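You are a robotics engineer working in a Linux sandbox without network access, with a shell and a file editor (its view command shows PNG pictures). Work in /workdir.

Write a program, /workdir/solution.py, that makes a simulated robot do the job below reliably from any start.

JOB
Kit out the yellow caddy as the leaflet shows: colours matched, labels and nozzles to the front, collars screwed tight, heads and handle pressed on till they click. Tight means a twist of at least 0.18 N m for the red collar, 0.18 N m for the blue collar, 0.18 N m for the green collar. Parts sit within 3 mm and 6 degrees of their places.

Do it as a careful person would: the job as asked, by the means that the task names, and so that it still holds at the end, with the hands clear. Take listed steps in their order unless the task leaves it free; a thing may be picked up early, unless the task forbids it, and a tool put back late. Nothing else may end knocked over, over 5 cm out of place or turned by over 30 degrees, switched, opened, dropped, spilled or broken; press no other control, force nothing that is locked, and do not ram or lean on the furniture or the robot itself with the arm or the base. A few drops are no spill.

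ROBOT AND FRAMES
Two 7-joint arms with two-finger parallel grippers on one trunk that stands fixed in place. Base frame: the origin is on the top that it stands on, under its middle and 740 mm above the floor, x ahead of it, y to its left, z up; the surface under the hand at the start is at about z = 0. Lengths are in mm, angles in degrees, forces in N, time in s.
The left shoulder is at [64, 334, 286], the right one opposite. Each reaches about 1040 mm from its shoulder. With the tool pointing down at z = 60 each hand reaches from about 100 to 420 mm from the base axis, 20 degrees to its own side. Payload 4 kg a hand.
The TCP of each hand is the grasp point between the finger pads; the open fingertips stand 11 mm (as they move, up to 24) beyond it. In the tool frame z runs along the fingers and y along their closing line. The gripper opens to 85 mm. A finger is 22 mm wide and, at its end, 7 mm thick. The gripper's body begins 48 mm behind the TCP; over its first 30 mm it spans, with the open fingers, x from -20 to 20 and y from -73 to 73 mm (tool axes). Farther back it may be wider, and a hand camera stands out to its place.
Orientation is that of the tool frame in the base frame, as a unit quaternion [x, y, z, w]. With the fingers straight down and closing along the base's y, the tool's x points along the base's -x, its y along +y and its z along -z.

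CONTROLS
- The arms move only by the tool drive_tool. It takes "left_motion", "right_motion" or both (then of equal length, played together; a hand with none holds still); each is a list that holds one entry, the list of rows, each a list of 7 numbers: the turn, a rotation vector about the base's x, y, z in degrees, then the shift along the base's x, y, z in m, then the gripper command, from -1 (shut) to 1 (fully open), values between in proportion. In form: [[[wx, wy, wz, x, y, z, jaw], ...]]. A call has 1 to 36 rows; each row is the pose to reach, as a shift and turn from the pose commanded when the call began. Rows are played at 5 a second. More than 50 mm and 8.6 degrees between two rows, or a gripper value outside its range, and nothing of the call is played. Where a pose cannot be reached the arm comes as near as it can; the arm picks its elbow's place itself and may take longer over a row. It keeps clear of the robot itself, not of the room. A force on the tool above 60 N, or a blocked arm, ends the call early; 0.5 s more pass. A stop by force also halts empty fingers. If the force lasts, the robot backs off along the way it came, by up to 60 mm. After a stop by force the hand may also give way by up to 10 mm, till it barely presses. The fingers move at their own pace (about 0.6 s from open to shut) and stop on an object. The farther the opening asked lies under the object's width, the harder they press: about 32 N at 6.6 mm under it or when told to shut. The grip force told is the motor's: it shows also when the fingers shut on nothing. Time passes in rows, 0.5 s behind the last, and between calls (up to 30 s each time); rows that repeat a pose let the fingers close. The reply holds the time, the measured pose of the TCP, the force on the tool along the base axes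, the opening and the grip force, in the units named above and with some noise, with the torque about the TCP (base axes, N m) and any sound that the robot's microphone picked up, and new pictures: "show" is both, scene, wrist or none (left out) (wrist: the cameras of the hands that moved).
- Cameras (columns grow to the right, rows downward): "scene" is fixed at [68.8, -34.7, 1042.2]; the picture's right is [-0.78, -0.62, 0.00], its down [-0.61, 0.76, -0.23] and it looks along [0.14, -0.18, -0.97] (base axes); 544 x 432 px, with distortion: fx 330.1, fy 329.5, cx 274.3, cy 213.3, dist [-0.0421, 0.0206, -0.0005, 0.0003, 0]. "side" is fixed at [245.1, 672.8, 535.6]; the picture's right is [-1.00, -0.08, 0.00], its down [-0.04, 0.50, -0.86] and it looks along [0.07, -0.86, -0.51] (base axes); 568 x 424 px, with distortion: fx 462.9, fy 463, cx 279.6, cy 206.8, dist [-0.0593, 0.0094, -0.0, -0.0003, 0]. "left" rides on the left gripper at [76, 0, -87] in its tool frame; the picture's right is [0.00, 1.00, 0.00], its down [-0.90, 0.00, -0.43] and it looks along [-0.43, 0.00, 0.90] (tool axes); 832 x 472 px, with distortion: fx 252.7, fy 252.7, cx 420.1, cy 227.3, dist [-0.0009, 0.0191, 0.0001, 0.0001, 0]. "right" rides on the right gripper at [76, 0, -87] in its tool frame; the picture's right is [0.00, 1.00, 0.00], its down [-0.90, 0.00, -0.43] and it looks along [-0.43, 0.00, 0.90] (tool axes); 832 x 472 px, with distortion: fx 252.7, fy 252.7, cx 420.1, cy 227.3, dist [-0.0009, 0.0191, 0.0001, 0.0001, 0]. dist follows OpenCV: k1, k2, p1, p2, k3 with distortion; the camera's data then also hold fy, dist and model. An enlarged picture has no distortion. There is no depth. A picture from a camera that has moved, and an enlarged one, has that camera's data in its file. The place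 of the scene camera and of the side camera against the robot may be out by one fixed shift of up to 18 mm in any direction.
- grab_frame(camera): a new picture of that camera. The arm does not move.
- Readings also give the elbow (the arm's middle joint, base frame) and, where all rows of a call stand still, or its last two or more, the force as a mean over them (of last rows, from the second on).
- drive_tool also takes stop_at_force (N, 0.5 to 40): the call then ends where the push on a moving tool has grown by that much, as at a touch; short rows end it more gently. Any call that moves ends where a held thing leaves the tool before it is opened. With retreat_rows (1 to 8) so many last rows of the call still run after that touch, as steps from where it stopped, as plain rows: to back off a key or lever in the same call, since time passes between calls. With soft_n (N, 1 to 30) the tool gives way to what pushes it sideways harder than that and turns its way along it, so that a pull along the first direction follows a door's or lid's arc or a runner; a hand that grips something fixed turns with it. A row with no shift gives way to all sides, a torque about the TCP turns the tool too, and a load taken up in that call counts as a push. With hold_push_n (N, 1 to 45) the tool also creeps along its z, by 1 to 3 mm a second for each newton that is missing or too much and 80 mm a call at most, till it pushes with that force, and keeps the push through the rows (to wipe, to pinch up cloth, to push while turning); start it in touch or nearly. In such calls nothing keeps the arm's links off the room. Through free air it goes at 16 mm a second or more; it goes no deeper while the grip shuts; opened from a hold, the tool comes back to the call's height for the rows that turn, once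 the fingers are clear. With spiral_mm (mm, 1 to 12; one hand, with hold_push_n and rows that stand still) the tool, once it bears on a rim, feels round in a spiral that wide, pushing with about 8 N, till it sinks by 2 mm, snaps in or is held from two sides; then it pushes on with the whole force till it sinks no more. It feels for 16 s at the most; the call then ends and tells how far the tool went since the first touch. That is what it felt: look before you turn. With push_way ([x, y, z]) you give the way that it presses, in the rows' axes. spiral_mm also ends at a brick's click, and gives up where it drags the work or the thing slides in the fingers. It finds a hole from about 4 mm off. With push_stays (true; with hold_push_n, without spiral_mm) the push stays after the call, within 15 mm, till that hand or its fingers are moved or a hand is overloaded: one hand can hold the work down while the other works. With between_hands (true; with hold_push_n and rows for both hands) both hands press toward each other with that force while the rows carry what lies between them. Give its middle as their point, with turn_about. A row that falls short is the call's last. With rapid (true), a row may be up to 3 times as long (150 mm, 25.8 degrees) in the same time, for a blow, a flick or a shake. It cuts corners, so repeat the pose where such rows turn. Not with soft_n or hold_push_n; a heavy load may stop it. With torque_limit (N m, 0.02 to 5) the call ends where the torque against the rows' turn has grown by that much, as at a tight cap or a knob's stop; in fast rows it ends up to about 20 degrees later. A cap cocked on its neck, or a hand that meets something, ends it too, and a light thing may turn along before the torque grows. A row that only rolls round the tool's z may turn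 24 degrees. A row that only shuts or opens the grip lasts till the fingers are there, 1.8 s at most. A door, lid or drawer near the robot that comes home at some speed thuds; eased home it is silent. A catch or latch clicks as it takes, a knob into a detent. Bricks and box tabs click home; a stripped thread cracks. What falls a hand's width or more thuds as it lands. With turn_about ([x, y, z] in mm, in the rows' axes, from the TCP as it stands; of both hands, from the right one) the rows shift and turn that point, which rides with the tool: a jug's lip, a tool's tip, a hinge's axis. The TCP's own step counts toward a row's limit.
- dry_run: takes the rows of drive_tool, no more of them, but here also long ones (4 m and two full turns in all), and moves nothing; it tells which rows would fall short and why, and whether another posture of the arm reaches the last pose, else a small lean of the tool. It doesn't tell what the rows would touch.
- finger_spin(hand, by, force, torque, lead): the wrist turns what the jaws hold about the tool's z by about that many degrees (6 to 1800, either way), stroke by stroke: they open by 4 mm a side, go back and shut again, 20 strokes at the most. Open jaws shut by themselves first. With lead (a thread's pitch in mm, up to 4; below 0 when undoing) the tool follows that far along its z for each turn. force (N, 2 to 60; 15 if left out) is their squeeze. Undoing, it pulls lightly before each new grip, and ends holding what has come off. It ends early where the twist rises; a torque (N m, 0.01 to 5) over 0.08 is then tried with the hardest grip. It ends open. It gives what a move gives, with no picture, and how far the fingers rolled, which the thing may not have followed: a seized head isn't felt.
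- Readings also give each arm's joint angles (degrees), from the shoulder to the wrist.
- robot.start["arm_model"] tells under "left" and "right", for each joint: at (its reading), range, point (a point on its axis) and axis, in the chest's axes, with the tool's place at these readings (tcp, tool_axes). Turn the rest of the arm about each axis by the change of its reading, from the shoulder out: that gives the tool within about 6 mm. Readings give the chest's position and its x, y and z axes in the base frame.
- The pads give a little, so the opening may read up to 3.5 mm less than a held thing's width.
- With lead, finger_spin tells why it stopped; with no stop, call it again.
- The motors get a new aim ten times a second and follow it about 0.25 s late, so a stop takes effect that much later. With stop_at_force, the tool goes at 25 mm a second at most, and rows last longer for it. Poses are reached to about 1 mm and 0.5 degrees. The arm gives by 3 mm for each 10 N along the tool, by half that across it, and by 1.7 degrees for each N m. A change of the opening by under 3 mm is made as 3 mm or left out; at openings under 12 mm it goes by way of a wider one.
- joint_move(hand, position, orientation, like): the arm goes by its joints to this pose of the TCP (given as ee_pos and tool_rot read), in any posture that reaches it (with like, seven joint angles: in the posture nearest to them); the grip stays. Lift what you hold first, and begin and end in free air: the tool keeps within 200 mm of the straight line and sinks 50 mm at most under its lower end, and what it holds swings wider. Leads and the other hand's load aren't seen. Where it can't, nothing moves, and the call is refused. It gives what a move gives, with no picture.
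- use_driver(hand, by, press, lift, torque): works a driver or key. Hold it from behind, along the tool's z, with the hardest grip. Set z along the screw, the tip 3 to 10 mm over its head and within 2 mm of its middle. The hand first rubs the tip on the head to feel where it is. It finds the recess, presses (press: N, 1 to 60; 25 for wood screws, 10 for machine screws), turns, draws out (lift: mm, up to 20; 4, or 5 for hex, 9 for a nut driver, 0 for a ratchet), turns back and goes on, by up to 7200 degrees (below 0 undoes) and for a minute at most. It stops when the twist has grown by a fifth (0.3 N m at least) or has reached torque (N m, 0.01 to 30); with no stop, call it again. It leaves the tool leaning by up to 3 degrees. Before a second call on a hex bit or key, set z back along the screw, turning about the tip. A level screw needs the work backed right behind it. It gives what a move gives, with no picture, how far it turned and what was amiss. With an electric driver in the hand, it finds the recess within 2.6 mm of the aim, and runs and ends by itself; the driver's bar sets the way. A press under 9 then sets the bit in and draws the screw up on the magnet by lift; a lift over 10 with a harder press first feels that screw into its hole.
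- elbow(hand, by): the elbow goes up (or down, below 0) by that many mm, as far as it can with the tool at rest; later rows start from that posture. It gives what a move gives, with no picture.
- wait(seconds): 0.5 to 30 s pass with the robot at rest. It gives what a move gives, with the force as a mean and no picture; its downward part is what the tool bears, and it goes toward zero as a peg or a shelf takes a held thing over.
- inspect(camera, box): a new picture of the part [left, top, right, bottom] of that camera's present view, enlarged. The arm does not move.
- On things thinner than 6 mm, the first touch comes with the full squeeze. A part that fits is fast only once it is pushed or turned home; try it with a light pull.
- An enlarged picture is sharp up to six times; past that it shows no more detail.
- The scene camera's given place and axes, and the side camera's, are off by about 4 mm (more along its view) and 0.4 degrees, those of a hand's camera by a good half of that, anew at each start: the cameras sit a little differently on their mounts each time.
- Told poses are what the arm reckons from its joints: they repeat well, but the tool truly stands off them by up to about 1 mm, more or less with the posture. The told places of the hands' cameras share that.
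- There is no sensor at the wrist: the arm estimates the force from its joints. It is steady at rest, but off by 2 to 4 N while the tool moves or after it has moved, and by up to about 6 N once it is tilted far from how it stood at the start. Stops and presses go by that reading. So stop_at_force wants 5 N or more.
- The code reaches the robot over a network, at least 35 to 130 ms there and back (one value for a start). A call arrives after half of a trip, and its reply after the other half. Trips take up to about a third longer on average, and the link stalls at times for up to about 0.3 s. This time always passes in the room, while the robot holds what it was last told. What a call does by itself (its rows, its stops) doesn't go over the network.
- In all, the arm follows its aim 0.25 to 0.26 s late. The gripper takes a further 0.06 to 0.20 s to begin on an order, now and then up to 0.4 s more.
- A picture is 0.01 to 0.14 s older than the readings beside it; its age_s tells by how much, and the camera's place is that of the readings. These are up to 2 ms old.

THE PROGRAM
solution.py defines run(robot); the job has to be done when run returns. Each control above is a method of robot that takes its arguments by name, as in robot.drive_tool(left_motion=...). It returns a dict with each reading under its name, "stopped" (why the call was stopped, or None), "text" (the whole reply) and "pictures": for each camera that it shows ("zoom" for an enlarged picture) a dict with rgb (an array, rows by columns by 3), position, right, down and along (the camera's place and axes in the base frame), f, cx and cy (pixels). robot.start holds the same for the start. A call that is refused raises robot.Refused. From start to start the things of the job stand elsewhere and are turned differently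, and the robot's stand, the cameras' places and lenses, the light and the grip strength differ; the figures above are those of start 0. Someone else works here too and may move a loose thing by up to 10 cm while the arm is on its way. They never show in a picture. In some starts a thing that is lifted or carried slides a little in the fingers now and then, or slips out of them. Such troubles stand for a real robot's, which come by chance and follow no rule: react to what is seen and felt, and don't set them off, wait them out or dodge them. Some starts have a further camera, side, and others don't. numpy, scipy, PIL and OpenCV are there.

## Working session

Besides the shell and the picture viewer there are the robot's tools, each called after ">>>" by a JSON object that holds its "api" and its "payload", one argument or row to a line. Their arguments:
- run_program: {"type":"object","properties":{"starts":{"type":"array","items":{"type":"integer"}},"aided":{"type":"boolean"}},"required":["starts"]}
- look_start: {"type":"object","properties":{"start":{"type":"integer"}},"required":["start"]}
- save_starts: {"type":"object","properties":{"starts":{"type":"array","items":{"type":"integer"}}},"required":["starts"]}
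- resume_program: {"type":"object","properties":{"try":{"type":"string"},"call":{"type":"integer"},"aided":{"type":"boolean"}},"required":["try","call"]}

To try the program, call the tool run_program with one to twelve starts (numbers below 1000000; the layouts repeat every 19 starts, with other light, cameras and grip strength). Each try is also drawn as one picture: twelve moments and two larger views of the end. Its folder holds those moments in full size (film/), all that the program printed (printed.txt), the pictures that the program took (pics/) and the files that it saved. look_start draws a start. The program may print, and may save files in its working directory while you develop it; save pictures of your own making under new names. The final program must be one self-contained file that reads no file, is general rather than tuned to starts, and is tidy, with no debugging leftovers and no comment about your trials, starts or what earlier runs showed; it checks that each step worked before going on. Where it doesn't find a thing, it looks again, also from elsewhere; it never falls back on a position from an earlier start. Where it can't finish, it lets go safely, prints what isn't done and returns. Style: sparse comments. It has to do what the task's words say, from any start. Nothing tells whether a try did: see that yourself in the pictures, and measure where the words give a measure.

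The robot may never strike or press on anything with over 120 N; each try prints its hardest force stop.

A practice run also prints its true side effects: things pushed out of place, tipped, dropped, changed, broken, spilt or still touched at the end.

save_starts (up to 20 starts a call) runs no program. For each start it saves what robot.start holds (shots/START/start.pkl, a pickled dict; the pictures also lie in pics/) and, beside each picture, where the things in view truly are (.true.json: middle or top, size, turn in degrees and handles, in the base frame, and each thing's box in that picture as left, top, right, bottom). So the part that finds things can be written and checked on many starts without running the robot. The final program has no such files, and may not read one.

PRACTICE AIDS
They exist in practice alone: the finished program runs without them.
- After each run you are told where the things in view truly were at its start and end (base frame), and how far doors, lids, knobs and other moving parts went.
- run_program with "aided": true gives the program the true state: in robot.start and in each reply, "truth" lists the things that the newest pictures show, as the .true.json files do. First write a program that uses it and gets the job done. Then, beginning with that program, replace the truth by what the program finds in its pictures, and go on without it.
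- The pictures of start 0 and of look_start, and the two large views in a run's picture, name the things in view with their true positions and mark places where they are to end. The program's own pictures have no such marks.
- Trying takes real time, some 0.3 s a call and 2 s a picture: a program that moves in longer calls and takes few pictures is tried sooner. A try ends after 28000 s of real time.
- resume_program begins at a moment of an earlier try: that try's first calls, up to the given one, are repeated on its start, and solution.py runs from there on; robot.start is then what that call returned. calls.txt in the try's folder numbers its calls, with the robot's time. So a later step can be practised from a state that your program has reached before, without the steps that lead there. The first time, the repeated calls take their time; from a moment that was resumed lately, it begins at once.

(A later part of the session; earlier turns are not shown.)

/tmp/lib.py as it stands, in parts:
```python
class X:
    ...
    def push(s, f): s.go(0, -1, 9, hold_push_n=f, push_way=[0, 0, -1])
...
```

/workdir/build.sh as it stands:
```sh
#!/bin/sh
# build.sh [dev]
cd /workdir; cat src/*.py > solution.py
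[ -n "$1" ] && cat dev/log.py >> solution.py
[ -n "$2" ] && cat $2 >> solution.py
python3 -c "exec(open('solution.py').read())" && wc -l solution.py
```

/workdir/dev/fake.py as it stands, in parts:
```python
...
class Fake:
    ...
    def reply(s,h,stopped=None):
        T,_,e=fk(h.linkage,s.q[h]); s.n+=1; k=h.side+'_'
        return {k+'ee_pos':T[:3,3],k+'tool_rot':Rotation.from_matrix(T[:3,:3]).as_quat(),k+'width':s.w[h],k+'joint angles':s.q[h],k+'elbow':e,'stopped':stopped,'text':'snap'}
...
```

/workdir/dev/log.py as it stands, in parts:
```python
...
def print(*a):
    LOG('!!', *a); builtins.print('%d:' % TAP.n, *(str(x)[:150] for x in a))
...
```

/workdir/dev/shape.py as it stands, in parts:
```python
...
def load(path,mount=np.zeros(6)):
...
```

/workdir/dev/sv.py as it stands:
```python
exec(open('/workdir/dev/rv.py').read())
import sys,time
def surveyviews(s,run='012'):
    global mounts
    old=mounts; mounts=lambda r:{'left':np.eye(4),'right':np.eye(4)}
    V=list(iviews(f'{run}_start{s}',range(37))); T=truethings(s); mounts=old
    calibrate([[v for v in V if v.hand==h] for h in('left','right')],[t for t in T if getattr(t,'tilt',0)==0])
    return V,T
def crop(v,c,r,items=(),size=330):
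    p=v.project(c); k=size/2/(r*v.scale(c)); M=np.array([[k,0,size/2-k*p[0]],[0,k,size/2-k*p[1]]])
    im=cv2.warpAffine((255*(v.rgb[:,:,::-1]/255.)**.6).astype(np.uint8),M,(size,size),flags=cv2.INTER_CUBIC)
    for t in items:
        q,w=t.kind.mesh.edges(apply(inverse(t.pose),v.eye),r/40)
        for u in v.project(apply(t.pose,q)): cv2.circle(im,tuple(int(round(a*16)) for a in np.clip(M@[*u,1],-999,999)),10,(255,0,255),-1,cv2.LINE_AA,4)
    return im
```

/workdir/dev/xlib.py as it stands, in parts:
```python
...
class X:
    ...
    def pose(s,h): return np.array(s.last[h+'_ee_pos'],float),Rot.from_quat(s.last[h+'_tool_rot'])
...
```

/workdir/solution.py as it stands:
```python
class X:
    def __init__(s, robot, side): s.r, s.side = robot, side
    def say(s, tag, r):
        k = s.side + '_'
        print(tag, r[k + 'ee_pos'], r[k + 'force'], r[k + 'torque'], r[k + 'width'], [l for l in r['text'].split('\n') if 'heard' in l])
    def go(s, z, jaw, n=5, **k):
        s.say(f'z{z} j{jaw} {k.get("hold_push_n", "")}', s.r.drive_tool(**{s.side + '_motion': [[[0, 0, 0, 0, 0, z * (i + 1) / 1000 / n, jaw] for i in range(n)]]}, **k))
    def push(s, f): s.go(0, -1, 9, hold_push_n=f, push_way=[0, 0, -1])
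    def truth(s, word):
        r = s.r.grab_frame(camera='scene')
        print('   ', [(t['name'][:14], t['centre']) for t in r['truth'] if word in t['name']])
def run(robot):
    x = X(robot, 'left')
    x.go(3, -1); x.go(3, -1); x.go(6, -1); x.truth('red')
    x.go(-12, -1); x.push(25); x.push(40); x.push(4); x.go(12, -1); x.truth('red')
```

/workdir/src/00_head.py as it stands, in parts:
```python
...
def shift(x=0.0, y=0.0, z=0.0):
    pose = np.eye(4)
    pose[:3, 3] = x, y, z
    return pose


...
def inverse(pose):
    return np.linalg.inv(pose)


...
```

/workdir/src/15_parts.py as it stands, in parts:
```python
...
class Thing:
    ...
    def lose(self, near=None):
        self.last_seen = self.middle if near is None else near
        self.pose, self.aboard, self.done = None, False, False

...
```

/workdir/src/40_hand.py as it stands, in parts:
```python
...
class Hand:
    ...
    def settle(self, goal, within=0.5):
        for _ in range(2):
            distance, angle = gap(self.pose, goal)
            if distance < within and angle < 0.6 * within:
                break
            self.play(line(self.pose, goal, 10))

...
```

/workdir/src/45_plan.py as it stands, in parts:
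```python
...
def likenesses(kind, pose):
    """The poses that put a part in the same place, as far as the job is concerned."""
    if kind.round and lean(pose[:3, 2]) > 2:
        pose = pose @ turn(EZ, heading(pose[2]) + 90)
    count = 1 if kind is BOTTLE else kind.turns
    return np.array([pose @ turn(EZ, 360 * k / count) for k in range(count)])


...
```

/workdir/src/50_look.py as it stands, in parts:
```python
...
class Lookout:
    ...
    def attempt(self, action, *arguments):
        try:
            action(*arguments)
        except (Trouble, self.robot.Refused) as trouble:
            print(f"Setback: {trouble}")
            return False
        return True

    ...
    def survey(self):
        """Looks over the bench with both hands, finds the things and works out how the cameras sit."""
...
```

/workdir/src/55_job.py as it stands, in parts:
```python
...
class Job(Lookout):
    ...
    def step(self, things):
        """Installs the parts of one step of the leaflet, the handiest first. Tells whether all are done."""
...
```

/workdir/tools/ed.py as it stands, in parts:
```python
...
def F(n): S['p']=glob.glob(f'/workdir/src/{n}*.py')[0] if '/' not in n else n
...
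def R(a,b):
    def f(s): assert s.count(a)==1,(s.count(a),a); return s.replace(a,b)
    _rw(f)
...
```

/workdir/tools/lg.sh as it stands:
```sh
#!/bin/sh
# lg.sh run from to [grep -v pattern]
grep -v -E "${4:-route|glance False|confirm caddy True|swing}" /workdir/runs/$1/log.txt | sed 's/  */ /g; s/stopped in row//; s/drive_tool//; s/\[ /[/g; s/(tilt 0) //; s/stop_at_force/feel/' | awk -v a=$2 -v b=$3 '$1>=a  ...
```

```bash
cd /workdir; cat src/50_look.py | head -120; grep -n "class Thing" -A60 src/*.py | head -110; cat tools/snaps.py; cat dev/log.py
```

```text
# ---------------------------------------------------------------- moving about and looking

BENCH_LOW, BENCH_HIGH = np.array([-40, -680]), np.array([620, 700])


class Lookout:
    """Moves the hands about and keeps track of where the things are."""

    def __init__(self, robot):
        self.robot = robot
        self.hands = self.left, self.right = Hand(robot, "left"), Hand(robot, "right")
        self.caddy, self.rack = Thing("caddy", CADDY, "yellow"), Thing("parts tray", RACK, "dark")
        self.parts = []
        for name, kind, z in (("bottle", BOTTLE, 0), ("dip tube", TUBE, 140),
                              ("collar", COLLAR, 124), ("head", HEAD, 145.5)):
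            self.parts += [Thing(f"{colour} {name}", kind, "white" if kind is TUBE else colour,
                                 seat=shift(k * PITCH, FRONT_ROW, FLOOR + z), base=base)
                           for k, colour, base in zip((-1, 0, 1), COLOURS, self.parts[-3:] or [self.caddy] * 3)]
        for name, kind, colour, k in (("brush", BRUSH, "orange", -1), ("pumice block", PUMICE, "speckled", 1),
                                      ("handle", HANDLE, "dark", 0)):
            self.parts.append(Thing(name, kind, colour, seat=shift(k * PITCH, BACK_ROW, FLOOR), base=self.caddy))
        self.bench = Bench(self.hands, [self.caddy, self.rack, *self.parts])

    def of(self, *kinds):
        return [thing for kind in kinds for thing in self.bench.things if thing.kind is kind]

    def goal(self, thing):
        return self.caddy.pose @ thing.seat

    def attempt(self, action, *arguments):
        try:
            action(*arguments)
        except (Trouble, self.robot.Refused) as trouble:
            print(f"Setback: {trouble}")
            return False
        return True

    def glide(self, hand, goal):
        """Up, across and down to goal. Tells whether there was a way."""
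        cost, poses = self.bench.route(hand, goal)
        if cost < NEVER:
            hand.follow([*line(hand.pose, poses[0], 25), *along(poses, 35), *line(poses[-1], goal, 20)])
        return cost < NEVER

    def cross(self, hand, goal):
        """Goes to goal, if need be by way of the open air in front of the arm."""
        if max(gap(hand.pose, goal)) < 12:
            hand.settle(goal, 1.5)
        elif not self.glide(hand, goal):
            before, after = (pointing_down(380, hand.linkage.shoulder[1] / 2, 480, tipping(pose)[1])
                             for pose in (hand.pose, goal))
            if self.glide(hand, before) or hand.pose[2, 3] > SKY and not hand.held:
                hand.swing(after)
            if not self.glide(hand, goal):
                hand.snags.append(goal)
                raise Trouble(f"there is no way for the {hand.side} hand")

    def park(self, hand):
        """Folds an arm up and back, out of the other's way."""
        if not hand.parked:
            self.cross(hand, hand.home)
            for _ in range(3):
                if hand.winding > 8:
                    self.attempt(hand.swing, hand.home)
            hand.follow(line(hand.pose, hand.perch, 45))

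    def travel(self, hand, goal):
        self.park(self.hands[hand is self.left])
        if abs(hand.joints[2]) > 30 and abs(hand.joints[1]) < 15 and hand.pose[2, 3] > SKY - 50 and not hand.held:
            self.attempt(hand.swing, hand.pose)
        if hand.winding > 100 and not hand.held:
            self.park(hand)
        if hand.parked:
            hand.follow(line(hand.pose, hand.home, 45))
        self.cross(hand, goal)

    def survey(self):
        """Looks over the bench with both hands, finds the things and works out how the cameras sit."""
        views = {hand: hand.panorama() for hand in self.hands}
        for hand, pose in ((self.left, pointing_down(400, 40, 420, 180)),
                           (self.right, pointing_down(340, -280, 400, 90)), (self.right, self.right.home),
                           (self.left, pointing_down(220, 100, 400, -140, -10)),
                           (self.left, pointing_down(400, 0, 420, 0, -12)), (self.left, self.left.home)):
            hand.follow(line(hand.pose, raised(hand.pose, 350), 35))
            hand.swing(pose)
            views[hand] += hand.panorama()
        both = views[self.left] + views[self.right]
        rest = CADDY, COLLAR, RACK, HEAD, RACK, TUBE, HANDLE, BOTTLE, BRUSH, PUMICE
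        for kinds in ((), (CADDY,), rest, rest):
            for thing in self.of(*kinds):
                if tilted(thing, 0.1):
                    self.spot(thing, both)
            level = [thing for thing in self.bench.things if not tilted(thing, 0.1)]
            self.left.mount, self.right.mount = calibrate(list(views.values()), level)
        self.bench.widen()
        for thing in self.of(CADDY, RACK):
            self.find(thing)

    def spot(self, thing, views, near=None, reach=300):
        """Searches pictures for a thing. Tells whether it was found."""
        load = [part for part in self.parts if part.aboard and thing is self.caddy]
        others, guesses = self.bench.others(thing, *load), self.bench.holders(thing)
        if thing is self.rack:
            guesses = [upright(*head.pose[:2, 3], 0, heading(head.pose[:, 0])) @ shift(k * RACK_PITCH, 20)
                       for head in others if head.kind is HEAD for k in (-1, 0, 1)]
            collars = [other.pose[:2, 3] for other in others if other.kind is COLLAR]
            guesses += [upright(*a, 0, heading(b - a)) @ inverse(shift(*place))
                        for a, b in itertools.permutations(collars, 2) for place in HOLDERS[COLLAR][:2]]
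        if thing.pose is not None:
            guesses.append(thing.pose)
        if thing.base and thing.last_seen is not None and np.hypot(*thing.last_seen[:2] - self.goal(thing)[:2, 3]) < 60:
            guesses += [shift(z=z) @ self.goal(thing) for z in (0, 8, 16)]
        low, high = BENCH_LOW, BENCH_HIGH
        if near is not None:
            low, high = np.maximum(low, near[:2] - reach), np.minimum(high, near[:2] + reach)
        odds = functools.partial(self.bench.odds, thing)
        matches = [best_match(thing, guesses, views, others, odds)]
        further = search(thing, views, others, odds, low, high)
src/15_parts.py:158:class Thing:
src/15_parts.py-159-    """One part. seat is its place in the caddy's frame, base the part that takes it, pose None where unknown."""
src/15_parts.py-160-
src/15_parts.py-161-    def __init__(self, name, kind, colour, pose=None, seat=None, base=None):
src/15_parts.py-162-        self.name, self.kind, self.colour, self.pose = name, kind, colour, pose
src/15_parts.py-163-        self.seat, self.base = seat, base
src/15_parts.py-164-        self.aboard = self.done = False
src/15_parts.py-165-        self.fast = kind not in (COLLAR, HEAD, HANDLE)
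src/15_parts.py-166-        self.last_seen, self.label_votes, self.label_looks = None, np.zeros(4), 0
src/15_parts.py-167-        self.sightings, self.mirages, self.tried, self.stops = [], [], [], []
src/15_parts.py-168-
src/15_parts.py-169-    def lose(self, near=None):
src/15_parts.py-170-        self.last_seen = self.middle if near is None else near
src/15_parts.py-171-        self.pose, self.aboard, self.done = None, False, False
src/15_parts.py-172-
src/15_parts.py-173-    def moved(self, pose):
src/15_parts.py-174-        return Thing(self.name, self.kind, self.colour, pose)
src/15_parts.py-175-
src/15_parts.py-176-    @property
src/15_parts.py-177-    def middle(self):
src/15_parts.py-178-        return apply(self.pose, self.kind.mesh.middle)
src/15_parts.py-179-
src/15_parts.py-180-    @property
src/15_parts.py-181-    def hull(self):
src/15_parts.py-182-        return apply(self.pose, self.kind.hull)
src/15_parts.py-183-
src/15_parts.py-184-    def distances(self, points, overhangs=True):
src/15_parts.py-185-        return distances(apply(inverse(self.pose), points), self.kind.solids, overhangs)
src/15_parts.py-186-
src/15_parts.py-187-    def hides(self, eye, points):
src/15_parts.py-188-        rays, middle = points - eye, self.middle - eye
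src/15_parts.py-189-        part = np.clip(rays @ middle / np.einsum("ij,ij->i", rays, rays), 0, 1)
src/15_parts.py-190-        hidden = np.linalg.norm(part[:, None] * rays - middle, axis=1) < self.kind.mesh.radius
src/15_parts.py-191-        if hidden.any():
src/15_parts.py-192-            back = inverse(self.pose)
src/15_parts.py-193-            hidden[hidden] = self.kind.mesh.hides(apply(back, eye), apply(back, points[hidden]))
src/15_parts.py-194-        return hidden
src/15_parts.py-195-
src/15_parts.py-196-
src/15_parts.py-197-def tilted(thing, angle=15):
src/15_parts.py-198-    return thing.pose is None or lean(thing.pose[:3, 2]) > angle
src/15_parts.py-199-
src/15_parts.py-200-
src/15_parts.py-201-# ---------------------------------------------------------------- the gripper
src/15_parts.py-202-
src/15_parts.py-203-LENS = shift(76, 0, -87) @ turn(EY, -25.5) @ turn(EZ, 90)
src/15_parts.py-204-WIDEST, PADS = 85.0, 24
src/15_parts.py-205-
src/15_parts.py-206-
src/15_parts.py-207-def fingertip(width):
src/15_parts.py-208-    """How far the fingertips stand beyond the TCP."""
src/15_parts.py-209-    return np.sqrt(57.15 ** 2 - (width / 2 - 5) ** 2) - 32.2
src/15_parts.py-210-
src/15_parts.py-211-
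src/15_parts.py-212-def knuckles(width):
src/15_parts.py-213-    """The (y, z) ends of a finger's inner and outer link."""
src/15_parts.py-214-    half, tip = width / 2, fingertip(width)
src/15_parts.py-215-    return np.array([[(12.7, -76), (half + 7.8, tip - 44)],
src/15_parts.py-216-                     [(55 + width / 11, -63 - width / 3.5), (half + 25, tip - 50)]])
src/15_parts.py-217-
src/15_parts.py-218-
import sys,re,os
tot=0
for run in sys.argv[1:]:
    if not os.path.exists(run+'/log.txt'): continue
    snaps=[];push=[]
    for l in open(run+'/log.txt'):
        w=l.split()
        if 'snap' in l or 'click' in l: snaps.append((w[0],'push' in l))
        if 'pop' in l or 'crack' in l: print(run,w[0],w[-1])
        if 'hold_push' in l: push.append(w[0]+('L' if ' left ' in l else 'R'))
        if '======' in l and 'done=True' in l and ('head' in l or 'handle' in l):
            tot+=1
            if len(snaps)!=1 or not snaps[0][1]: print(run,w[0],*w[4:6],snaps,push[:1],len(push))
            snaps=[];push=[]
print(tot)


# ---- development only
import pickle, time, traceback, builtins
np.set_printoptions(precision=1, suppress=True, linewidth=200)
class Tap:
    def __init__(s, robot, save=True):
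        s.r, s.start, s.Refused, s.truth, s.clock, s.n = robot, robot.start, robot.Refused, [], 0, 0
        s.f = open('replies.pkl', 'wb') if save else None
        s.k = 0; s.put('start', {}, robot.start)
    def put(s, name, kw, r):
        if s.f:
            if isinstance(r, dict):
                r = {**r, 'pictures': {k: {**p, 'rgb': cv2.imencode('.png', np.ascontiguousarray(p['rgb']))[1]} for k, p in r['pictures'].items()}}
            if s.f.tell() > 36e6: s.k += 1; s.f = open('replies%d.pkl' % s.k, 'wb')
            pickle.dump((name, kw, r), s.f); s.f.flush()
    def __getattr__(s, name):
        def f(**kw):
            s.n += 1
            if s.n == CAP[0]: raise RuntimeError('CAP')
            try: r = getattr(s.r, name)(**kw)
            except s.Refused as e:
                s.put(name, kw, str(e)); LOG('REFUSED', name, str(e)[:300]); raise
            s.put(name, kw, r); s.truth = r.get('truth') or s.truth; s.clock = r.get('clock', s.clock)
            opts = {k: v for k, v in kw.items() if k in ('stop_at_force', 'hold_push_n', 'spiral_mm', 'by', 'torque_limit')}
            if name == 'elbow': LOG('elbow', kw, r[kw['hand'] + '_joint angles'][2], r['stopped'])
            elif opts or 'out of reach' in r['text'] or 'leant' in r['text'] or r['stopped'] or 'heard' in r['text']:
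                h = kw.get('hand') or ('left' if 'left_motion' in kw else 'right')
                extra = [l[:260].replace('the force on the tool changed by as much as was asked; the commanded pose now lies on the row\'s line, as far along as the tool got', 'FORCE')
                         for l in r['text'].split('\n') if not l.startswith(("left_", "right_", "chest", "clock", "hardest", "stops so")) and "joints allow" not in l]
                LOG('.', name, opts, h, r.get(h + '_ee_pos'), 'F', r.get(h + '_force'), 'w', r.get(h + '_width'), extra)
            return r
        return f
CAP = [1300]; LOGF = None; TAP = None; DEPTH = [0]
def LOG(*a):
    builtins.print('%4d %5.0f' % (TAP.n, TAP.clock), ' ' * DEPTH[0], *a, file=LOGF, flush=True)
def print(*a):
    LOG('!!', *a); builtins.print('%d:' % TAP.n, *(str(x)[:150] for x in a))
WORD = {CADDY: 'cleaning caddy', BOTTLE: 'sprayer bottle', TUBE: 'dip tube', COLLAR: ' collar', HEAD: 'trigger head', BRUSH: 'scrubbing', PUMICE: 'pumice', HANDLE: 'caddy handle'}
def ERR(t):
    if t.pose is None: return 'lost'
    c = t.middle
    T = [x for x in TAP.truth if WORD.get(t.kind, '?') in x['name'] and (t.colour not in COLOURS or x['name'].startswith(t.colour))]
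    out = 'at %s yaw %.0f lean %.1f' % (c, heading(t.pose[:, 0]), lean(t.pose[:3, 2]))
    if not T: return out
    x = min(T, key=lambda x: np.linalg.norm(c - x['centre']))
    return out + ' ERR %s %.1f (tilt %s)' % (c - x['centre'], wrap(heading(t.pose[:, 0]) - x['yaw'], 360 / (1 if t.kind is BOTTLE else t.kind.turns)) * (not t.kind.round), x['tilt'])
def POSE(p): return '(%.0f %.0f %.0f|%.0f %.0f)' % (*p[:3, 3], heading(p[:, 0]), lean(-p[:3, 2]))
LAST = [0]
_support = support
def support(*a, **k):
    LAST.append(_support(*a, **k)); return LAST[-1]
JOB = []; STATES = [None]
_init, _enlarge = Job.__init__, Hand.enlarge
def _i(s, r): JOB[:] = [s]; _init(s, r)
def _e(s, *a): v = _enlarge(s, *a); v.n = TAP.n; return v
Job.__init__, Hand.enlarge = _i, _e
def CODE(a):
    return [CODE(x) for x in a] if isinstance(a, (list, tuple)) else {'T': a.name} if isinstance(a, Thing) else {'H': a.side} if isinstance(a, Hand) else {'V': a.n} if isinstance(a, View) else a
def STATE(name, a):
    j = JOB[0]
    pickle.dump(dict(n=TAP.n, name=name, args=CODE(a), ground=j.bench.ground[ConvexHull(j.bench.ground).vertices] if len(j.bench.ground) > 4 else j.bench.ground, origin=getattr(j, 'origin', None), first_hold=getattr(j, 'first_hold', None),
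        things={t.name: {k: CODE(v) for k, v in vars(t).items() if k not in ('name', 'kind', 'colour', 'seat', 'base')} for t in j.bench.things},
        hands={h.side: {k: CODE(v) for k, v in vars(h).items() if k not in ('robot', 'linkage', 'picture')} for h in j.hands}), STATES[0]); STATES[0].flush()
def trace(cls, name, say):
    old = getattr(cls, name)
    def new(self, *a, **k):
        n = len(LAST); t0 = time.process_time(); h = a[0].hold if name == 'check_hold' else None
        if name == 'route' and self is not JOB[0].bench: return old(self, *a, **k)
        STATE(name, a); DEPTH[0] += 1
        try: r = old(self, *a, **k)
        finally: DEPTH[0] -= 1
        dt = time.process_time() - t0
        LOG(name, say(self, r, *a), *(['sup %.2f' % max(LAST[n:])] if LAST[n:] and name not in ('take', 'install', 'survey') else []),
            *([difference(np.eye(4), shift(z=-10) @ a[0].hold @ inverse(h) @ shift(z=10))] if h is not None else []), *(['cpu %.0f' % dt] if dt > 3 else []))
        return r
    setattr(cls, name, new)
for n in ('spot', 'confirm', 'inspect'): trace(Job, n, lambda s, r, t, *a: f'{t.name} {r} {ERR(t)}')
trace(Job, 'check_hold', lambda s, r, h, *a: f'{h.held.name} {ERR(h.held)}')
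trace(Job, 'glance', lambda s, r, *a: r)
trace(Job, 'survey', lambda s, r: ' '.join(str(difference(np.eye(4), h.mount).round(2).tolist()) for h in s.hands) + str([t.label_votes.round(1).tolist() for t in s.of(BOTTLE)]))
trace(Job, 'take', lambda s, r, t, *a: f'{t.name} w {r[0].width} q {r[0].joints}' if r[0] else 'in order')
trace(Job, 'install', lambda s, r, t: f'======== {t.name} done={t.done}')
trace(Bench, 'transfer', lambda s, r, t, *a: f'{t.name} {r[0].side} {POSE(r[2])} w {grasps(t.kind)[1][r[1]]}/{grasps(t.kind)[2][r[1]]} c {grasps(t.kind)[3][r[1]]:.0f}' + (' stop ' + POSE(r[3]) if r[3] is not None else ''))
trace(Bench, 'route', lambda s, r, h, g: f'{h.side} {POSE(g)} cost {r[0]:.0f} z {r[1][[0,-1],2,3] if r[1] is not None else 0} q3 {h.joints[2]:.0f}')
trace(Hand, 'swing', lambda s, r, g: f'{s.side} {POSE(g)}')
_run = run
def run(robot, save=True, out='log.txt'):
    global LOGF, TAP
    STATES[0] = open(out.replace('.txt', '.pkl'), 'wb'); LOGF = open(out, 'w'); TAP = Tap(robot, save)
    try: _run(TAP)
    except Exception:
        LOG(traceback.format_exc()); print('CRASH', traceback.format_exc()[-140:])
    LOG('end cpu', time.process_time())
```

```bash
cd /workdir; tools/lg.sh 031_start111 670 690; grep -n "LOOSE\b" src/*.py | head -20; grep -n "def fastens" -A12 src/*.py; grep -h -o "heard: [a-z ,]*" runs/03*/log.txt | sort | uniq -c
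```

```text
674 check_hold green head at [221.5 -150. 220.7] yaw -85 lean 1.1 sup 0.66 [0.1 0. 2. 0. -1. -0.2]
675 confirm green collar True at [233. -147.5 146. ] yaw -86 lean 0.2 sup 0.84
678 .  {'feel': 7} right [233.4, -146.9, 206.7] F [2.8, -1.4, 2.7] w 23.9 []
679 .  {'hold_push_n': 25} right [234.5, -146.3, 194.7] F [0.2, -4.3, 26.2] w 23.9 ['heard: snap']
680 .  {'hold_push_n': 4} right [233.7, -146.9, 194.7] F [3.2, -1.1, 4.4] w 23.9 []
681 .  {} right [233.5, -147.0, 194.8] F [2.6, -0.9, -0.9] w 36.3 ['heard: pop']
686 inspect green head True at [222.2 -148.9 168. ] yaw -85 lean 0.4 sup 0.84
686 install ======== green head done=True
686 transfer red head right (233 -461 31|166 7) w 71.5/85.0 c 43 stop (235 215 12|-30 90) cpu 16
src/15_parts.py:155:LOOSE = {COLLAR: 8, HEAD: 16, HANDLE: 10}
src/55_job.py:150:        loose = LOOSE.get(thing.kind, 0) * (place is None)
src/55_job.py:205:            doubt = abs(match.pose[2, 3] - goal[2, 3]) / (300 if thing.kind in LOOSE else 60)
src/55_job.py:208:        proud = [tried(height, PROUD) for height in {0, 5, LOOSE.get(thing.kind, 0)}]
src/55_job.py:218:        if thing.aboard and thing.kind in LOOSE and stop is None:
src/45_plan.py:37:def fastens(kind, local):
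src/45_plan.py-38-    """Whether a part can be screwed or pressed home in these grasps."""
src/45_plan.py-39-    most_tilt, most_off = {COLLAR: (3, 1.8), HEAD: (25, 99), HANDLE: (25, 99)}.get(kind, (180, np.inf))
src/45_plan.py-40-    return (lean(-local[..., :3, 2]) <= most_tilt) & (np.linalg.norm(local[..., :2, 3], axis=-1) <= most_off)
src/45_plan.py-41-
src/45_plan.py-42-
src/45_plan.py-43-def likenesses(kind, pose):
src/45_plan.py-44-    """The poses that put a part in the same place, as far as the job is concerned."""
src/45_plan.py-45-    if kind.round and lean(pose[:3, 2]) > 2:
src/45_plan.py-46-        pose = pose @ turn(EZ, heading(pose[2]) + 90)
src/45_plan.py-47-    count = 1 if kind is BOTTLE else kind.turns
src/45_plan.py-48-    return np.array([pose @ turn(EZ, 360 * k / count) for k in range(count)])
src/45_plan.py-49-
      1 heard: pop
     48 heard: snap
      3 heard: thud
      1 heard: thud, thud
```

```bash
cd /workdir; sed -n 120,260p src/50_look.py; python3 - <<'E'
import pickle,glob
n=0
for fn in sorted(glob.glob('runs/031_start111/replies*.pkl'), key=lambda s:(len(s),s)):
    f=open(fn,'rb')
    while True:
        try: name,kw,r=pickle.load(f)
        except EOFError: break
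        if n==0: print(r.keys(), repr(r['text'][:100]))
        if isinstance(r,dict) and 'pop' in r['text']: print(n,name,{k:v for k,v in r.items() if k not in('pictures','text')})
        n+=1
E
```

```text
        further = search(thing, views, others, odds, low, high)
        while matches[-1][0] < (1.15 * SURE if near is None else 1.15 * CLEAR) and (match := next(further, None)):
            matches.append(match)
        for _, match in matches[:] if load else ():
            riders = [part.moved(match.pose @ inverse(thing.pose) @ part.pose) for part in load]
            matches.append(best_match(thing, [match.pose], views, others + riders, odds))
        score, match = first(matches, 1)[0]
        if score >= SURE:
            self.note(thing, match.pose, views)
        return score >= SURE

    def note(self, thing, pose, views=()):
        if thing.pose is None or max(gap(thing.pose, pose)) > 15:
            thing.label_votes, thing.label_looks = np.zeros(4), 0
        if thing is self.caddy and thing.pose is not None:
            for part in self.parts:
                if part.aboard:
                    part.pose = pose @ inverse(thing.pose) @ part.pose
        thing.pose = pose
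        if thing.kind is BOTTLE and not tilted(thing):
            self.read_label(thing, views)
        if thing.seat is not None and self.caddy.pose is not None:
            x, y, z = apply(inverse(self.goal(thing)), pose[:3, 3])
            thing.aboard = np.hypot(x, y) < 7 and -6 < z < 22 and lean(pose[:3, 2]) < 15

    def confirm(self, thing, views, play=SLIDING):
        """Tells whether a thing is about where it was, and notes just where."""
        others = self.bench.others(thing)

        def tried(guess):
            match = fitted(guess, views, others, play, widths=(3, 1.5, 0.8, 0.5))
            return support(match, views, others), match

        score, match = tried(thing)
        if score < CLEAR and not thing.aboard:
            rival = first(map(tried, neighbours(thing)[:-1]), 1)[0]
            if rival[0] > score + (0.04 if tilted(thing) else 0.12):
                score, match = rival
        seen = score >= (FAINT if max(gap(match.pose, thing.pose)) < 2.5 else SURE)
        if seen:
            self.note(thing, match.pose, views)
        return seen

    def look(self, point, bearing, radius=None):
        """Pictures of a point from about that side; none where no hand gets there."""
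        try:
            hand, pose = self.bench.viewpoint(point, bearing)
        except Trouble:
            return []
        self.travel(hand, pose)
        hand.grip(WIDEST)
        views = [hand.snap(point, radius)] if radius else hand.panorama()
        self.glance(hand, views)
        return views

    def find(self, thing, again=False):
        """Looks for a thing round where it was last seen, then all over the bench."""
        if thing.pose is not None and not again:
            return
        near = thing.last_seen if thing.pose is None else thing.middle
        places = [np.array([x, y, 0]) for y in (0, -300, 300) for x in (170, 380)]
        for place in places if near is None else [near, *sorted(places, key=lambda p: np.linalg.norm(p - near))]:
            views = []
            for bearing in (60, -60, 180):
                views += self.look(place * [1, 1, 0], bearing)
                found = len(views) > 3 and self.spot(thing, views, place)
                if found and (not thing.kind.grips or self.make_sure(thing, views)):
                    return
        raise Trouble(f"the {thing.name} is nowhere to be seen")

    def make_sure(self, thing, views):
        """Looks closer at a find. A false one is remembered, and trusted less from then on."""
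        place, radius = thing.middle, thing.kind.mesh.radius + 60
        views = views + [view for bearing in (0, 120, -120) for view in self.look(place, bearing, radius)]
        if self.spot(thing, views, place, 140):
            thing.sightings = views
            return True
        thing.mirages.append(place)
        thing.lose(thing.last_seen)
        return False

    def read_label(self, bottle, views):
        """Turns a bottle's pose so that the side most likely to bear the label is -y."""
        sides, others = [bottle.pose @ turn(EZ, yaw) for yaw in (0, 90, 180, 270)], self.bench.others(bottle)
        votes = bottle.label_votes + [sum(label_vote(side, view, others) for view in views) for side in sides]
        bottle.pose, bottle.label_votes = sides[votes.argmax()], np.clip(np.roll(votes, -votes.argmax()), -1.5, 1.5)

    def find_label(self, bottle):
        """Looks at a bottle's sides, four times at most where it stands, till it is clear which bears the label."""
        for rank, aside in ((0, 30), (1, -30), (0, -30), (0, 0))[bottle.label_looks:]:
            votes = bottle.label_votes
            if bottle.kind is not BOTTLE or tilted(bottle) or votes[0] - votes[1:].max() > 0.6:
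                return
            bottle.label_looks += 1
            side = np.argsort(-votes, kind="stable")[rank]
            self.confirm(bottle, self.look(bottle.middle, heading(-bottle.pose[:, 1]) + 90 * side + aside, 110))

    def glance(self, hand, views):
        """Checks on the loose things in some pictures. Tells whether one has been moved."""
        moved, wider = False, functools.cache(lambda: views + hand.panorama() if len(views) == 1 else views)
        for thing in self.bench.others(hand.held):
            others, hull = self.bench.others(thing), thing.hull
            if thing.aboard or max(view.shows(hull, others).mean() for view in views) < 0.5:
                continue
            if support(fitted(thing, views, others, SLIDING / 4, widths=(2, 1)), views, others) < 0.85 * SURE:
                before = copy.copy(thing)
                if self.spot(thing, wider(), thing.middle, 140) and np.linalg.norm(thing.middle - before.middle) > 8:
                    moved = True
                else:
                    vars(thing).update(vars(before))
        return moved
dict_keys(['stopped', 'text', 'clock', 'left_ee_pos', 'left_tool_rot', 'left_force', 'left_torque', 'left_width', 'left_gripper_force', 'left_joint angles', 'left_elbow', 'right_ee_pos', 'right_tool_rot', 'right_force', 'right_torque', 'right_width', 'right_gripper_force', 'right_joint angles', 'right_elbow', 'chest position', 'chest axes', 'pictures', 'arm_model']) 'clock: 0.0\nleft_ee_pos: [454.4, -70.2, 382.1]\nleft_tool_rot: [0.0, 1.0, 0.0, 0.0]\nleft_force: [0.0, '
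681 drive_tool {'stopped': None, 'clock': 1217.1, 'left_ee_pos': [460.5, 330.5, 865.4], 'left_tool_rot': [0.707, 0.001, 0.707, -0.001], 'left_force': [1.5, -0.4, 1.3], 'left_mean force': [1.5, -0.45, 1.32], 'left_torque': [0.14, 0.25, 0.02], 'left_width': 85.1, 'left_gripper_force': 0.0, 'left_joint angles': [0.3, -22.3, 0.3, 75.1, 0.1, 37.1, 0.1], 'left_elbow': [-98.9, 335.9, 675.0], 'right_ee_pos': [233.5, -147.0, 194.8], 'right_tool_rot': [0.998, 0.039, -0.056, 0.0], 'right_force': [2.6, -0.9, -0.9], 'right_mean force': [2.48, -1.16, -0.64], 'right_torque': [0.01, 0.42, -0.04], 'right_width': 36.3, 'right_gripper_force': 0.0, 'right_joint angles': [23.7, 5.9, -19.1, 124.5, -2.8, 54.8, -36.5], 'right_elbow': [100.0, -318.8, 705.0], "right joints allow a turn about the tool's z of": [140.0, -310.0], 'chest position': [-0.0, -0.2, 285.6], 'chest axes': [[1.0, 0.0, 0.0], [0.0, 1.0, 0.0], [0.0, 0.0, 1.0]], 'heard': 'pop'}
```

```bash
cd /workdir; cat dev/fake.py | head -90
```

```text
# kinematic fake robot with perfect perception.  fake.py full S...   |   fake.py drop word seed0 seed1
exec(open('/workdir/dev/pl.py').read()); exec(open('/workdir/dev/kin2.py').read())
import builtins,os
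V=os.environ.get('V')
class Fake:
    class Refused(Exception): pass
    def __init__(s,job,rng=None):
        s.job,s.rng,s.n,s.notes,s.drop=job,rng,0,[],None; job.robot=s; s.q={}; s.sag=0; s.ymin=0; s.q3=0; s.el=0; s.takes=[]
        for h in job.hands: h.robot=s; s.q[h]=h.joints.copy(); h.width=85.
        s.true={t:t.pose for t in job.bench.things}; s.w={h:85. for h in job.hands}
    def reply(s,h,stopped=None):
        T,_,e=fk(h.linkage,s.q[h]); s.n+=1; k=h.side+'_'
        return {k+'ee_pos':T[:3,3],k+'tool_rot':Rotation.from_matrix(T[:3,:3]).as_quat(),k+'width':s.w[h],k+'joint angles':s.q[h],k+'elbow':e,'stopped':stopped,'text':'snap'}
    def drive_tool(s,**kw):
        h=s.job.left if 'left_motion' in kw else s.job.right; rows=kw[h.side+'_motion'][0]; P=fk(h.linkage,s.q[h])[0]; last=P; assert len(rows)<=36
        for r in rows:
            G=nudged(P,np.r_[np.array(r[3:6])*1000,r[:3]]); d,a=gap(last,G); last=G
            if d>50 or a>8.6: s.notes.append('REFUSED'); raise s.Refused('step')
        for r in rows:
            G=nudged(P,np.r_[np.array(r[3:6])*1000,r[:3]]); s.q[h]=reach(h.linkage,s.q[h],G); T,_,e=fk(h.linkage,s.q[h])
            sag=np.linalg.norm(h.linkage.elbows(h.linkage.joints(T[None]))-e); s.sag=max(s.sag,sag); s.ymin=min(s.ymin,e[1]); s.q3=max(s.q3,abs(s.q[h][2]))
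            if V=='2': builtins.print('     ',POSE(T),s.q[h].round(),round(sag))
            if max(gap(T,G))>6: s.notes.append('short '+h.side+POSE(G)+str(s.q[h].round())); break
        s.w[h]=(rows[-1][6]+1)/2*85
        if s.w[h]==0 and s.want: s.w[h]=s.want
        if V and len(rows)>2: builtins.print('   ',h.side,POSE(T),s.q[h].round(),round(sag))
        return s.reply(h)
    def elbow(s,hand,by): h=getattr(s.job,hand); s.q[h]=lift_elbow(h.linkage,s.q[h],by); s.el+=1; V and builtins.print('    elbow',s.q[h].round()); return s.reply(h)
    def joint_move(s,hand,like,position,orientation):
        h=getattr(s.job,hand); G=shift(*position); G[:3,:3]=Rotation.from_quat(orientation).as_matrix(); s.q[h]=reach(h.linkage,np.clip(like,h.linkage.low,h.linkage.high),G); return s.reply(h)
    def finger_spin(s,hand,**kw): return s.reply(getattr(s.job,hand),'torque asked')
def print(*a): FK.notes.append(' '.join(map(str,a)).replace('Setback: ','')); V and builtins.print('!!',*a)
Hand.enlarge=lambda s,*a:None
def _seen(s,t,*a): s.note(t,s.robot.true[t]); s.read_label(t,[]); return True
Job.spot=Job.confirm=_seen; Job.make_sure=lambda *a:True; Job.glance=Job.check_hold=lambda s,*a:False
def _ins(s,t,v): t.pose=s.robot.true[t]=shift(z=0 if t.fast else LOOSE[t.kind])@s.goal(t); return True
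Job.inspect=_ins
def _lab(s,b,v):
    if b.kind is BOTTLE and not tilted(b): b.label_votes=np.array([1.,0,0,0])
Job.read_label=_lab
_feel=Hand.feel
Hand.feel=lambda s,g,*a:_feel(s,shift(z=7*bool(s.held))@g,*a)
_lg=Job.let_go
def lg(s,h,*a):
    if h.held: s.robot.true[h.held]=h.held.pose
    return _lg(s,h,*a)
Job.let_go=lg
_tr=Bench.transfer
def tr(s,t,*a):
    if any('no room' in n for n in FK.notes): raise Trouble('no room')
    r=_tr(s,t,*a); FK.want=grasps(t.kind)[1][r[1]]
    FK.__dict__.setdefault('brief',[]).append('%s%.0f%s%s'%(r[0].side[0],lean(-r[2][:3,2]),'S'*int(s.screened(t,r[2][None])[0]),'>'*(r[3] is not None)))
    x='%s%s w%.0f'%(r[0].side[0],POSE(r[2]),FK.want)+('' if r[3] is None else ' >(%.0f %.0f %.0f|%.0f)'%(*r[3][:3,3],lean(r[3][:3,2]))); FK.takes.append(x); V and builtins.print(t.name,x); return r
Bench.transfer=tr
def scatter(job,t,rng):
    a,b=t.middle[:2],job.goal(t)[:2,3]; u=rng.random()
    for k in range(5000):
        rests=t.kind.rests[(0 if t.kind is COLLAR else 1):3]; rest=rests[rng.integers(len(rests))]; p=a+u*(b-a)+rng.normal(size=2)*(25+k/4)
        pose=upright(*p,0,rng.random()*360)@shift(*-apply(rest,t.kind.mesh.middle)[:2])@rest
        if any((np.abs(apply(inverse(o.pose),[*p,0]))<o.kind.mesh.high)[:2].all() for o in(job.caddy,job.rack)): pose=shift(z=8)@pose
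        hull=apply(pose,np.vstack([t.kind.hull,t.kind.tinted[:,:3]]))
        if hull[:,0].max()<480 and hull[:,0].min()>75 and hull[:,1].min()>job.bench.ground[:,1].min()-30 and np.hypot(hull[:,0]-60,abs(hull[:,1])-330).min()>50 and all(distances(apply(inverse(o.pose),hull),o.kind.solids).min()>-.3 for o in job.bench.others(t)): return pose
def dropcase(word,seed):
    rng=np.random.default_rng(seed); s=seed%19; names=[t.name for t in world(s)[0].parts if word in t.name]
    job,t=world(s,names[rng.integers(len(names))]); t.pose=scatter(job,t,rng); park(job); return job,t
WALL=[-700,-500,-700,-700,-500,-450,-600,-550,-600,-500,-600,-500,-450,-600,-600,-700,-700,-550,-650]
def summary(s): return 'n%d el%d sag%.0f wall%.0f q3 %.0f'%(FK.n,FK.el,FK.sag,FK.ymin-74-WALL[s%19],FK.q3)
if len(sys.argv)>1 and sys.argv[1]=='full':
    for s in map(int,sys.argv[2:]):
        job,_=world(s); FK=Fake(job); job.survey=lambda:0; t0=time.time(); job.work()
        builtins.print(s,'%.0fs'%(time.time()-t0),summary(s),[t.name for t in job.parts if not t.done],FK.notes[:4],*FK.brief,flush=True)
if len(sys.argv)>1 and sys.argv[1]=='drop':
    ok=[]
    for seed in range(int(sys.argv[3]),int(sys.argv[4])):
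        job,t=dropcase(sys.argv[2],seed); FK=Fake(job); c=t.middle; job.step([t]); ok.append(t.done)
        if not t.done or FK.notes or len(FK.takes)>4 or FK.ymin-74-WALL[seed%19]<10: builtins.print(seed,t.name,c.round(),t.done,summary(seed),FK.takes[:3],list(dict.fromkeys(FK.notes))[:3],flush=True)
    builtins.print(sys.argv[2],sum(ok),'of',len(ok))
if len(sys.argv)>1 and sys.argv[1]=='looks':
    for s in map(int,sys.argv[2:]):
        job,_=world(s,'red head'); FK=Fake(job); rng=np.random.default_rng(s); none=0; worst=[]
        for k in range(150):
            FK.ymin=0; p=np.array([rng.uniform(100,450),rng.uniform(-380,380),0]); r=[]; a=POSE(job.right.pose)
            job.attempt(lambda:r.extend(job.look(p,rng.uniform(-180,180)))); none+=not r; worst.append((round(FK.ymin-74-WALL[s]),a,POSE(job.right.pose)))
        builtins.print(s,'none',none,FK.notes[:5],sorted(worst)[:4])
```

```bash
cd /workdir; cat dev/st.py; cat tools/ed.py; PYTHONPATH=tools python3 - <<'E'
from ed import *
F('40')
R("""        self.snags = []
""","""        self.snags, self.pops = [], []
""")
R("""        if self.held and (self.width < 5 or""","""        if "pop" in reply.get("heard", ""):
            self.pops.append(self.pose[:2, 3])
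        if self.held and (self.width < 5 or""")
F('55')
R("""        thing = hand.held
        thing.fast = hand.push() or thing.fast
""","""        thing = hand.held
        self.heed_pops()
        thing.fast = hand.push() or thing.fast
""")
R("""    def in_order(self, thing):
""",'''    def heed_pops(self):
        """A pop means that the pressed-on part nearest the hand has sprung out of its catch."""
        for hand in self.hands:
            while hand.pops:
                place, pressed = hand.pops.pop(), [thing for thing in self.of(HEAD, HANDLE) if thing.fast]
                if pressed:
                    thing = min(pressed, key=lambda part: np.linalg.norm(self.goal(part)[:2, 3] - place))
                    thing.fast = thing.done = False
                    print(f"Setback: the {thing.name} popped loose")

    def in_order(self, thing):
''')
R("""            goal = shift(z=thing.pose[2, 3] - self.goal(thing)[2, 3]) @ self.goal(thing)
            goal = min(likenesses(thing.kind, goal), key=lambda pose: gap(pose, thing.pose)[1])
            hand.settle(goal @ inverse(hand.hold), 1.5)
""","""            height = thing.pose[2, 3] - self.goal(thing)[2, 3]
            if not thing.fast and thing.kind is not COLLAR:
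                # A catch takes anew only once the part has been drawn back.
                height = max(height, LOOSE[thing.kind])
            goals = likenesses(thing.kind, shift(z=height) @ self.goal(thing))
            hand.settle(min(goals, key=lambda goal: gap(goal, thing.pose)[1]) @ inverse(hand.hold), 1.5)
""")
R("""                    thing.lose()
        return all(thing.done for thing in things)
""","""                    thing.lose()
            self.heed_pops()
        return all(thing.done for thing in things)
""")
R("""        self.survey()
        for kinds in STEPS:
""","""        self.survey()
        due = []
        for kinds in STEPS:
""")
R("""            things = self.of(*kinds)
            if self.step(things) and kinds[0] in (BOTTLE, HEAD, HANDLE):
                self.attempt(self.review, things)
                self.step(things)
            if not all(thing.done for thing in things):
""","""            due += self.of(*kinds)
            if self.step(due) and kinds[0] in (BOTTLE, HEAD, HANDLE):
                self.attempt(self.review, self.of(*kinds))
                self.step(due)
            if not all(thing.done for thing in due):
""")
E
./build.sh dev; grep -n "^MOUTH\|^INSIDE" src/*.py
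```

```text
# states(run,name,lo,hi) -> yields (job, args, n) rebuilt from the run's log.pkl
exec(open('/workdir/dev/sv.py').read())
def POSE(p): return '(%.0f %.0f %.0f|%.0f %.0f)' % (*p[:3, 3], heading(p[:, 0]), lean(-p[:3, 2]))
def allp(path):
    f=open(path,'rb')
    while True:
        try: yield pickle.load(f)
        except EOFError: return
def vnums(a): return sum(map(vnums,a),[]) if isinstance(a,list) else [a['V']] if isinstance(a,dict) and 'V' in a else []
def states(run,name,lo=0,hi=None,what=''):
    hi=(lo or 9999) if hi is None else hi
    S=[s for s in allp(f'/workdir/runs/{run}/log.pkl') if s['name']==name and lo<=s['n']<=hi and what in str(s['args'][:1])+str([h['held'] for h in s['hands'].values()])]
    class R: pass
    r=R(); r.start=next(allp(f'/workdir/runs/{run}/replies.pkl'))[2]
    for p in r.start['pictures'].values(): p['rgb']=cv2.imdecode(p['rgb'],1)
    need=sorted(set(vnums([s['args'] for s in S]))); it=iviews(run,need) if need else iter(()); V={}
    for s in S:
        while any(n not in V for n in vnums(s['args'])): v=next(it); V[v.n]=v
        for n in [n for n in V if n<min(vnums(s['args']) or [0])-25]: del V[n]
        job=Job(r); T={t.name:t for t in job.bench.things}; H={h.side:h for h in job.hands}
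        def D(a): return [D(x) for x in a] if isinstance(a,list) else (T[a['T']] if 'T' in a else H[a['H']] if 'H' in a else V.get(a['V'])) if isinstance(a,dict) else a
        for d,o in ((s['things'],T),(s['hands'],H)):
            for k in d: vars(o[k]).update({a:D(b) for a,b in d[k].items()})
        job.bench.ground=s['ground']; job.origin=s['origin']; job.T=T; job.first_hold=s.get('first_hold',next((h.hold for h in job.hands if h.held),None))
        if len(s['ground'])>4: job.bench.fence=ConvexHull(s['ground']).equations
        yield job,D(s['args']),s['n']
def err(t,v):
    W={CADDY:'cleaning caddy',BOTTLE:'sprayer bottle',TUBE:'dip tube',COLLAR:' collar',HEAD:'trigger head',BRUSH:'scrubbing',PUMICE:'pumice',HANDLE:'caddy handle'}
    c=t.middle
    X=[x for x in v.truth if W[t.kind] in x['name'] and (t.colour not in COLOURS or x['name'].startswith(t.colour))]
    if not X: return None,None
    x=min(X,key=lambda x:np.linalg.norm(c-x['centre'])); return c-x['centre'],x
# from ed import *: F('35_find'); R(old,new); B(start,end,new); writes at once
import glob
S={}
def F(n): S['p']=glob.glob(f'/workdir/src/{n}*.py')[0] if '/' not in n else n
def _rw(f): s=open(S['p']).read(); s=f(s); open(S['p'],'w').write(s)
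def R(a,b):
    def f(s): assert s.count(a)==1,(s.count(a),a); return s.replace(a,b)
    _rw(f)
def B(a,b,new):
    def f(s):
        assert s.count(a)==1,(s.count(a),a); i=s.index(a); j=s.index(b,i+1) if b else len(s); return s[:i]+new+s[j:]
    _rw(f)
2052 solution.py
src/15_parts.py:153:MOUTH = {BOTTLE: 31, TUBE: 128, COLLAR: 46, HEAD: 25, BRUSH: 33, PUMICE: 33, HANDLE: 45}
src/15_parts.py:154:INSIDE = {BOTTLE: 20, TUBE: 26, COLLAR: 13, HEAD: 20.5, BRUSH: 22, PUMICE: 22, HANDLE: 28}
```

```bash
cd /workdir; cat > dev/pop.py <<'E'

def _work(job):
    f=open('/workdir/runs/031_start111/log.pkl','rb')
    while True:
        s=pickle.load(f)
        if s['n']>=686 and s['name']=='transfer': break
    T={t.name:t for t in job.bench.things}; H={h.side:h for h in job.hands}
    def D(a): return [D(x) for x in a if not (isinstance(x,dict) and 'V' in x)] if isinstance(a,list) else (T[a['T']] if 'T' in a else H[a['H']]) if isinstance(a,dict) else a
    for d,o in ((s['things'],T),(s['hands'],H)):
        for k in d: vars(o[k]).update({a:D(b) for a,b in d[k].items()})
    job.bench.ground=s['ground']; job.bench.fence=ConvexHull(s['ground']).equations
    job.right.pops.append(np.array([233.5,-147.]))
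    job.step(job.of(HEAD))
Job.work=_work
_hi=Hand.__init__
def _h(s,robot,side):
    if 'arm_model' not in robot.start: robot.start['arm_model']=pickle.load(open('/workdir/runs/031_start111/replies.pkl','rb'))[2]['arm_model']
    _hi(s,robot,side)
Hand.__init__=_h
E
./build.sh dev dev/pop.py; sed -n 684,689p runs/031_start111/calls.txt | cut -c1-150
```

```text
2071 solution.py
684 1221.0 s drive_tool
685 1221.1 s inspect
686 1221.2 s inspect
687 1239.1 s drive_tool
688 1240.3 s drive_tool
689 1241.6 s drive_tool
```

>>> {"api": "resume_program", "payload": {
  "try": "031_start111",
  "call": 686
}}

```text
start 111: the program ran to its end; ended at 1579 s after 226 calls; force stops 0; side effects: none; picture: runs/035_start111/film.png
truly, at the start (base frame, mm): cleaning caddy middle [265.0, -53.0, 29.0], turned -86.0 degrees; red-banded sprayer bottle middle [108.0, 149.0, 70.0], turned 169.0 degrees; dip tube middle [360.0, -348.0, 88.0], turned -101.0 degrees; blue-banded sprayer bottle middle [331.0, 186.0, 70.0], turned 117.0 degrees; dip tube middle [348.0, -410.0, 88.0], turned -101.0 degrees; green-banded sprayer bottle middle [458.0, -182.0, 70.0], turned -61.0 degrees; dip tube middle [335.0, -473.0, 88.0], turned -101.0 degrees; scrubbing brush middle [167.0, 281.0, 59.0], turned 105.0 degrees; pumice block middle [428.0, -9.0, 38.0], turned -97.0 degrees; red collar middle [203.0, -381.0, 19.0], turned -101.0 degrees; red trigger head middle [246.0, -465.0, 20.0], turned -149.0 degrees; blue collar middle [190.0, -444.0, 19.0], turned -101.0 degrees; blue trigger head middle [286.0, -333.0, 46.0], turned -101.0 degrees; green collar middle [215.0, -318.0, 19.0], turned -101.0 degrees; green trigger head middle [274.0, -395.0, 46.0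], turned -101.0 degrees; caddy handle middle [403.0, -452.0, 125.0], turned -101.0 degrees
truly, at the end (base frame, mm): cleaning caddy middle [265.0, -53.0, 29.0], turned -86.0 degrees; red-banded sprayer bottle middle [222.0, 35.0, 82.0], turned -85.0 degrees; dip tube middle [222.0, 35.0, 103.0], turned -21.0 degrees; blue-banded sprayer bottle middle [227.0, -57.0, 82.0], turned -86.0 degrees; green-banded sprayer bottle middle [234.0, -148.0, 82.0], turned -88.0 degrees; scrubbing brush middle [167.0, 281.0, 59.0], turned 105.0 degrees; pumice block middle [428.0, -9.0, 38.0], turned -97.0 degrees; red collar middle [222.0, 35.0, 146.0], turned 15.0 degrees; red trigger head middle [212.0, 34.0, 169.0], turned -87.0 degrees; blue collar middle [227.0, -57.0, 146.0], turned -2.0 degrees; blue trigger head middle [218.0, -57.0, 169.0], turned -86.0 degrees; green collar middle [234.0, -148.0, 146.0], turned -55.0 degrees; green trigger head middle [224.0, -149.0, 169.0], turned -86.0 degrees; caddy handle middle [403.0, -452.0, 125.0], turned -101.0 degrees
37: Setback: the green head popped loose
140: Setback: the red head popped loose
140: Setback: the blue head popped loose
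226: Not done: brush, pumice block, handle
```

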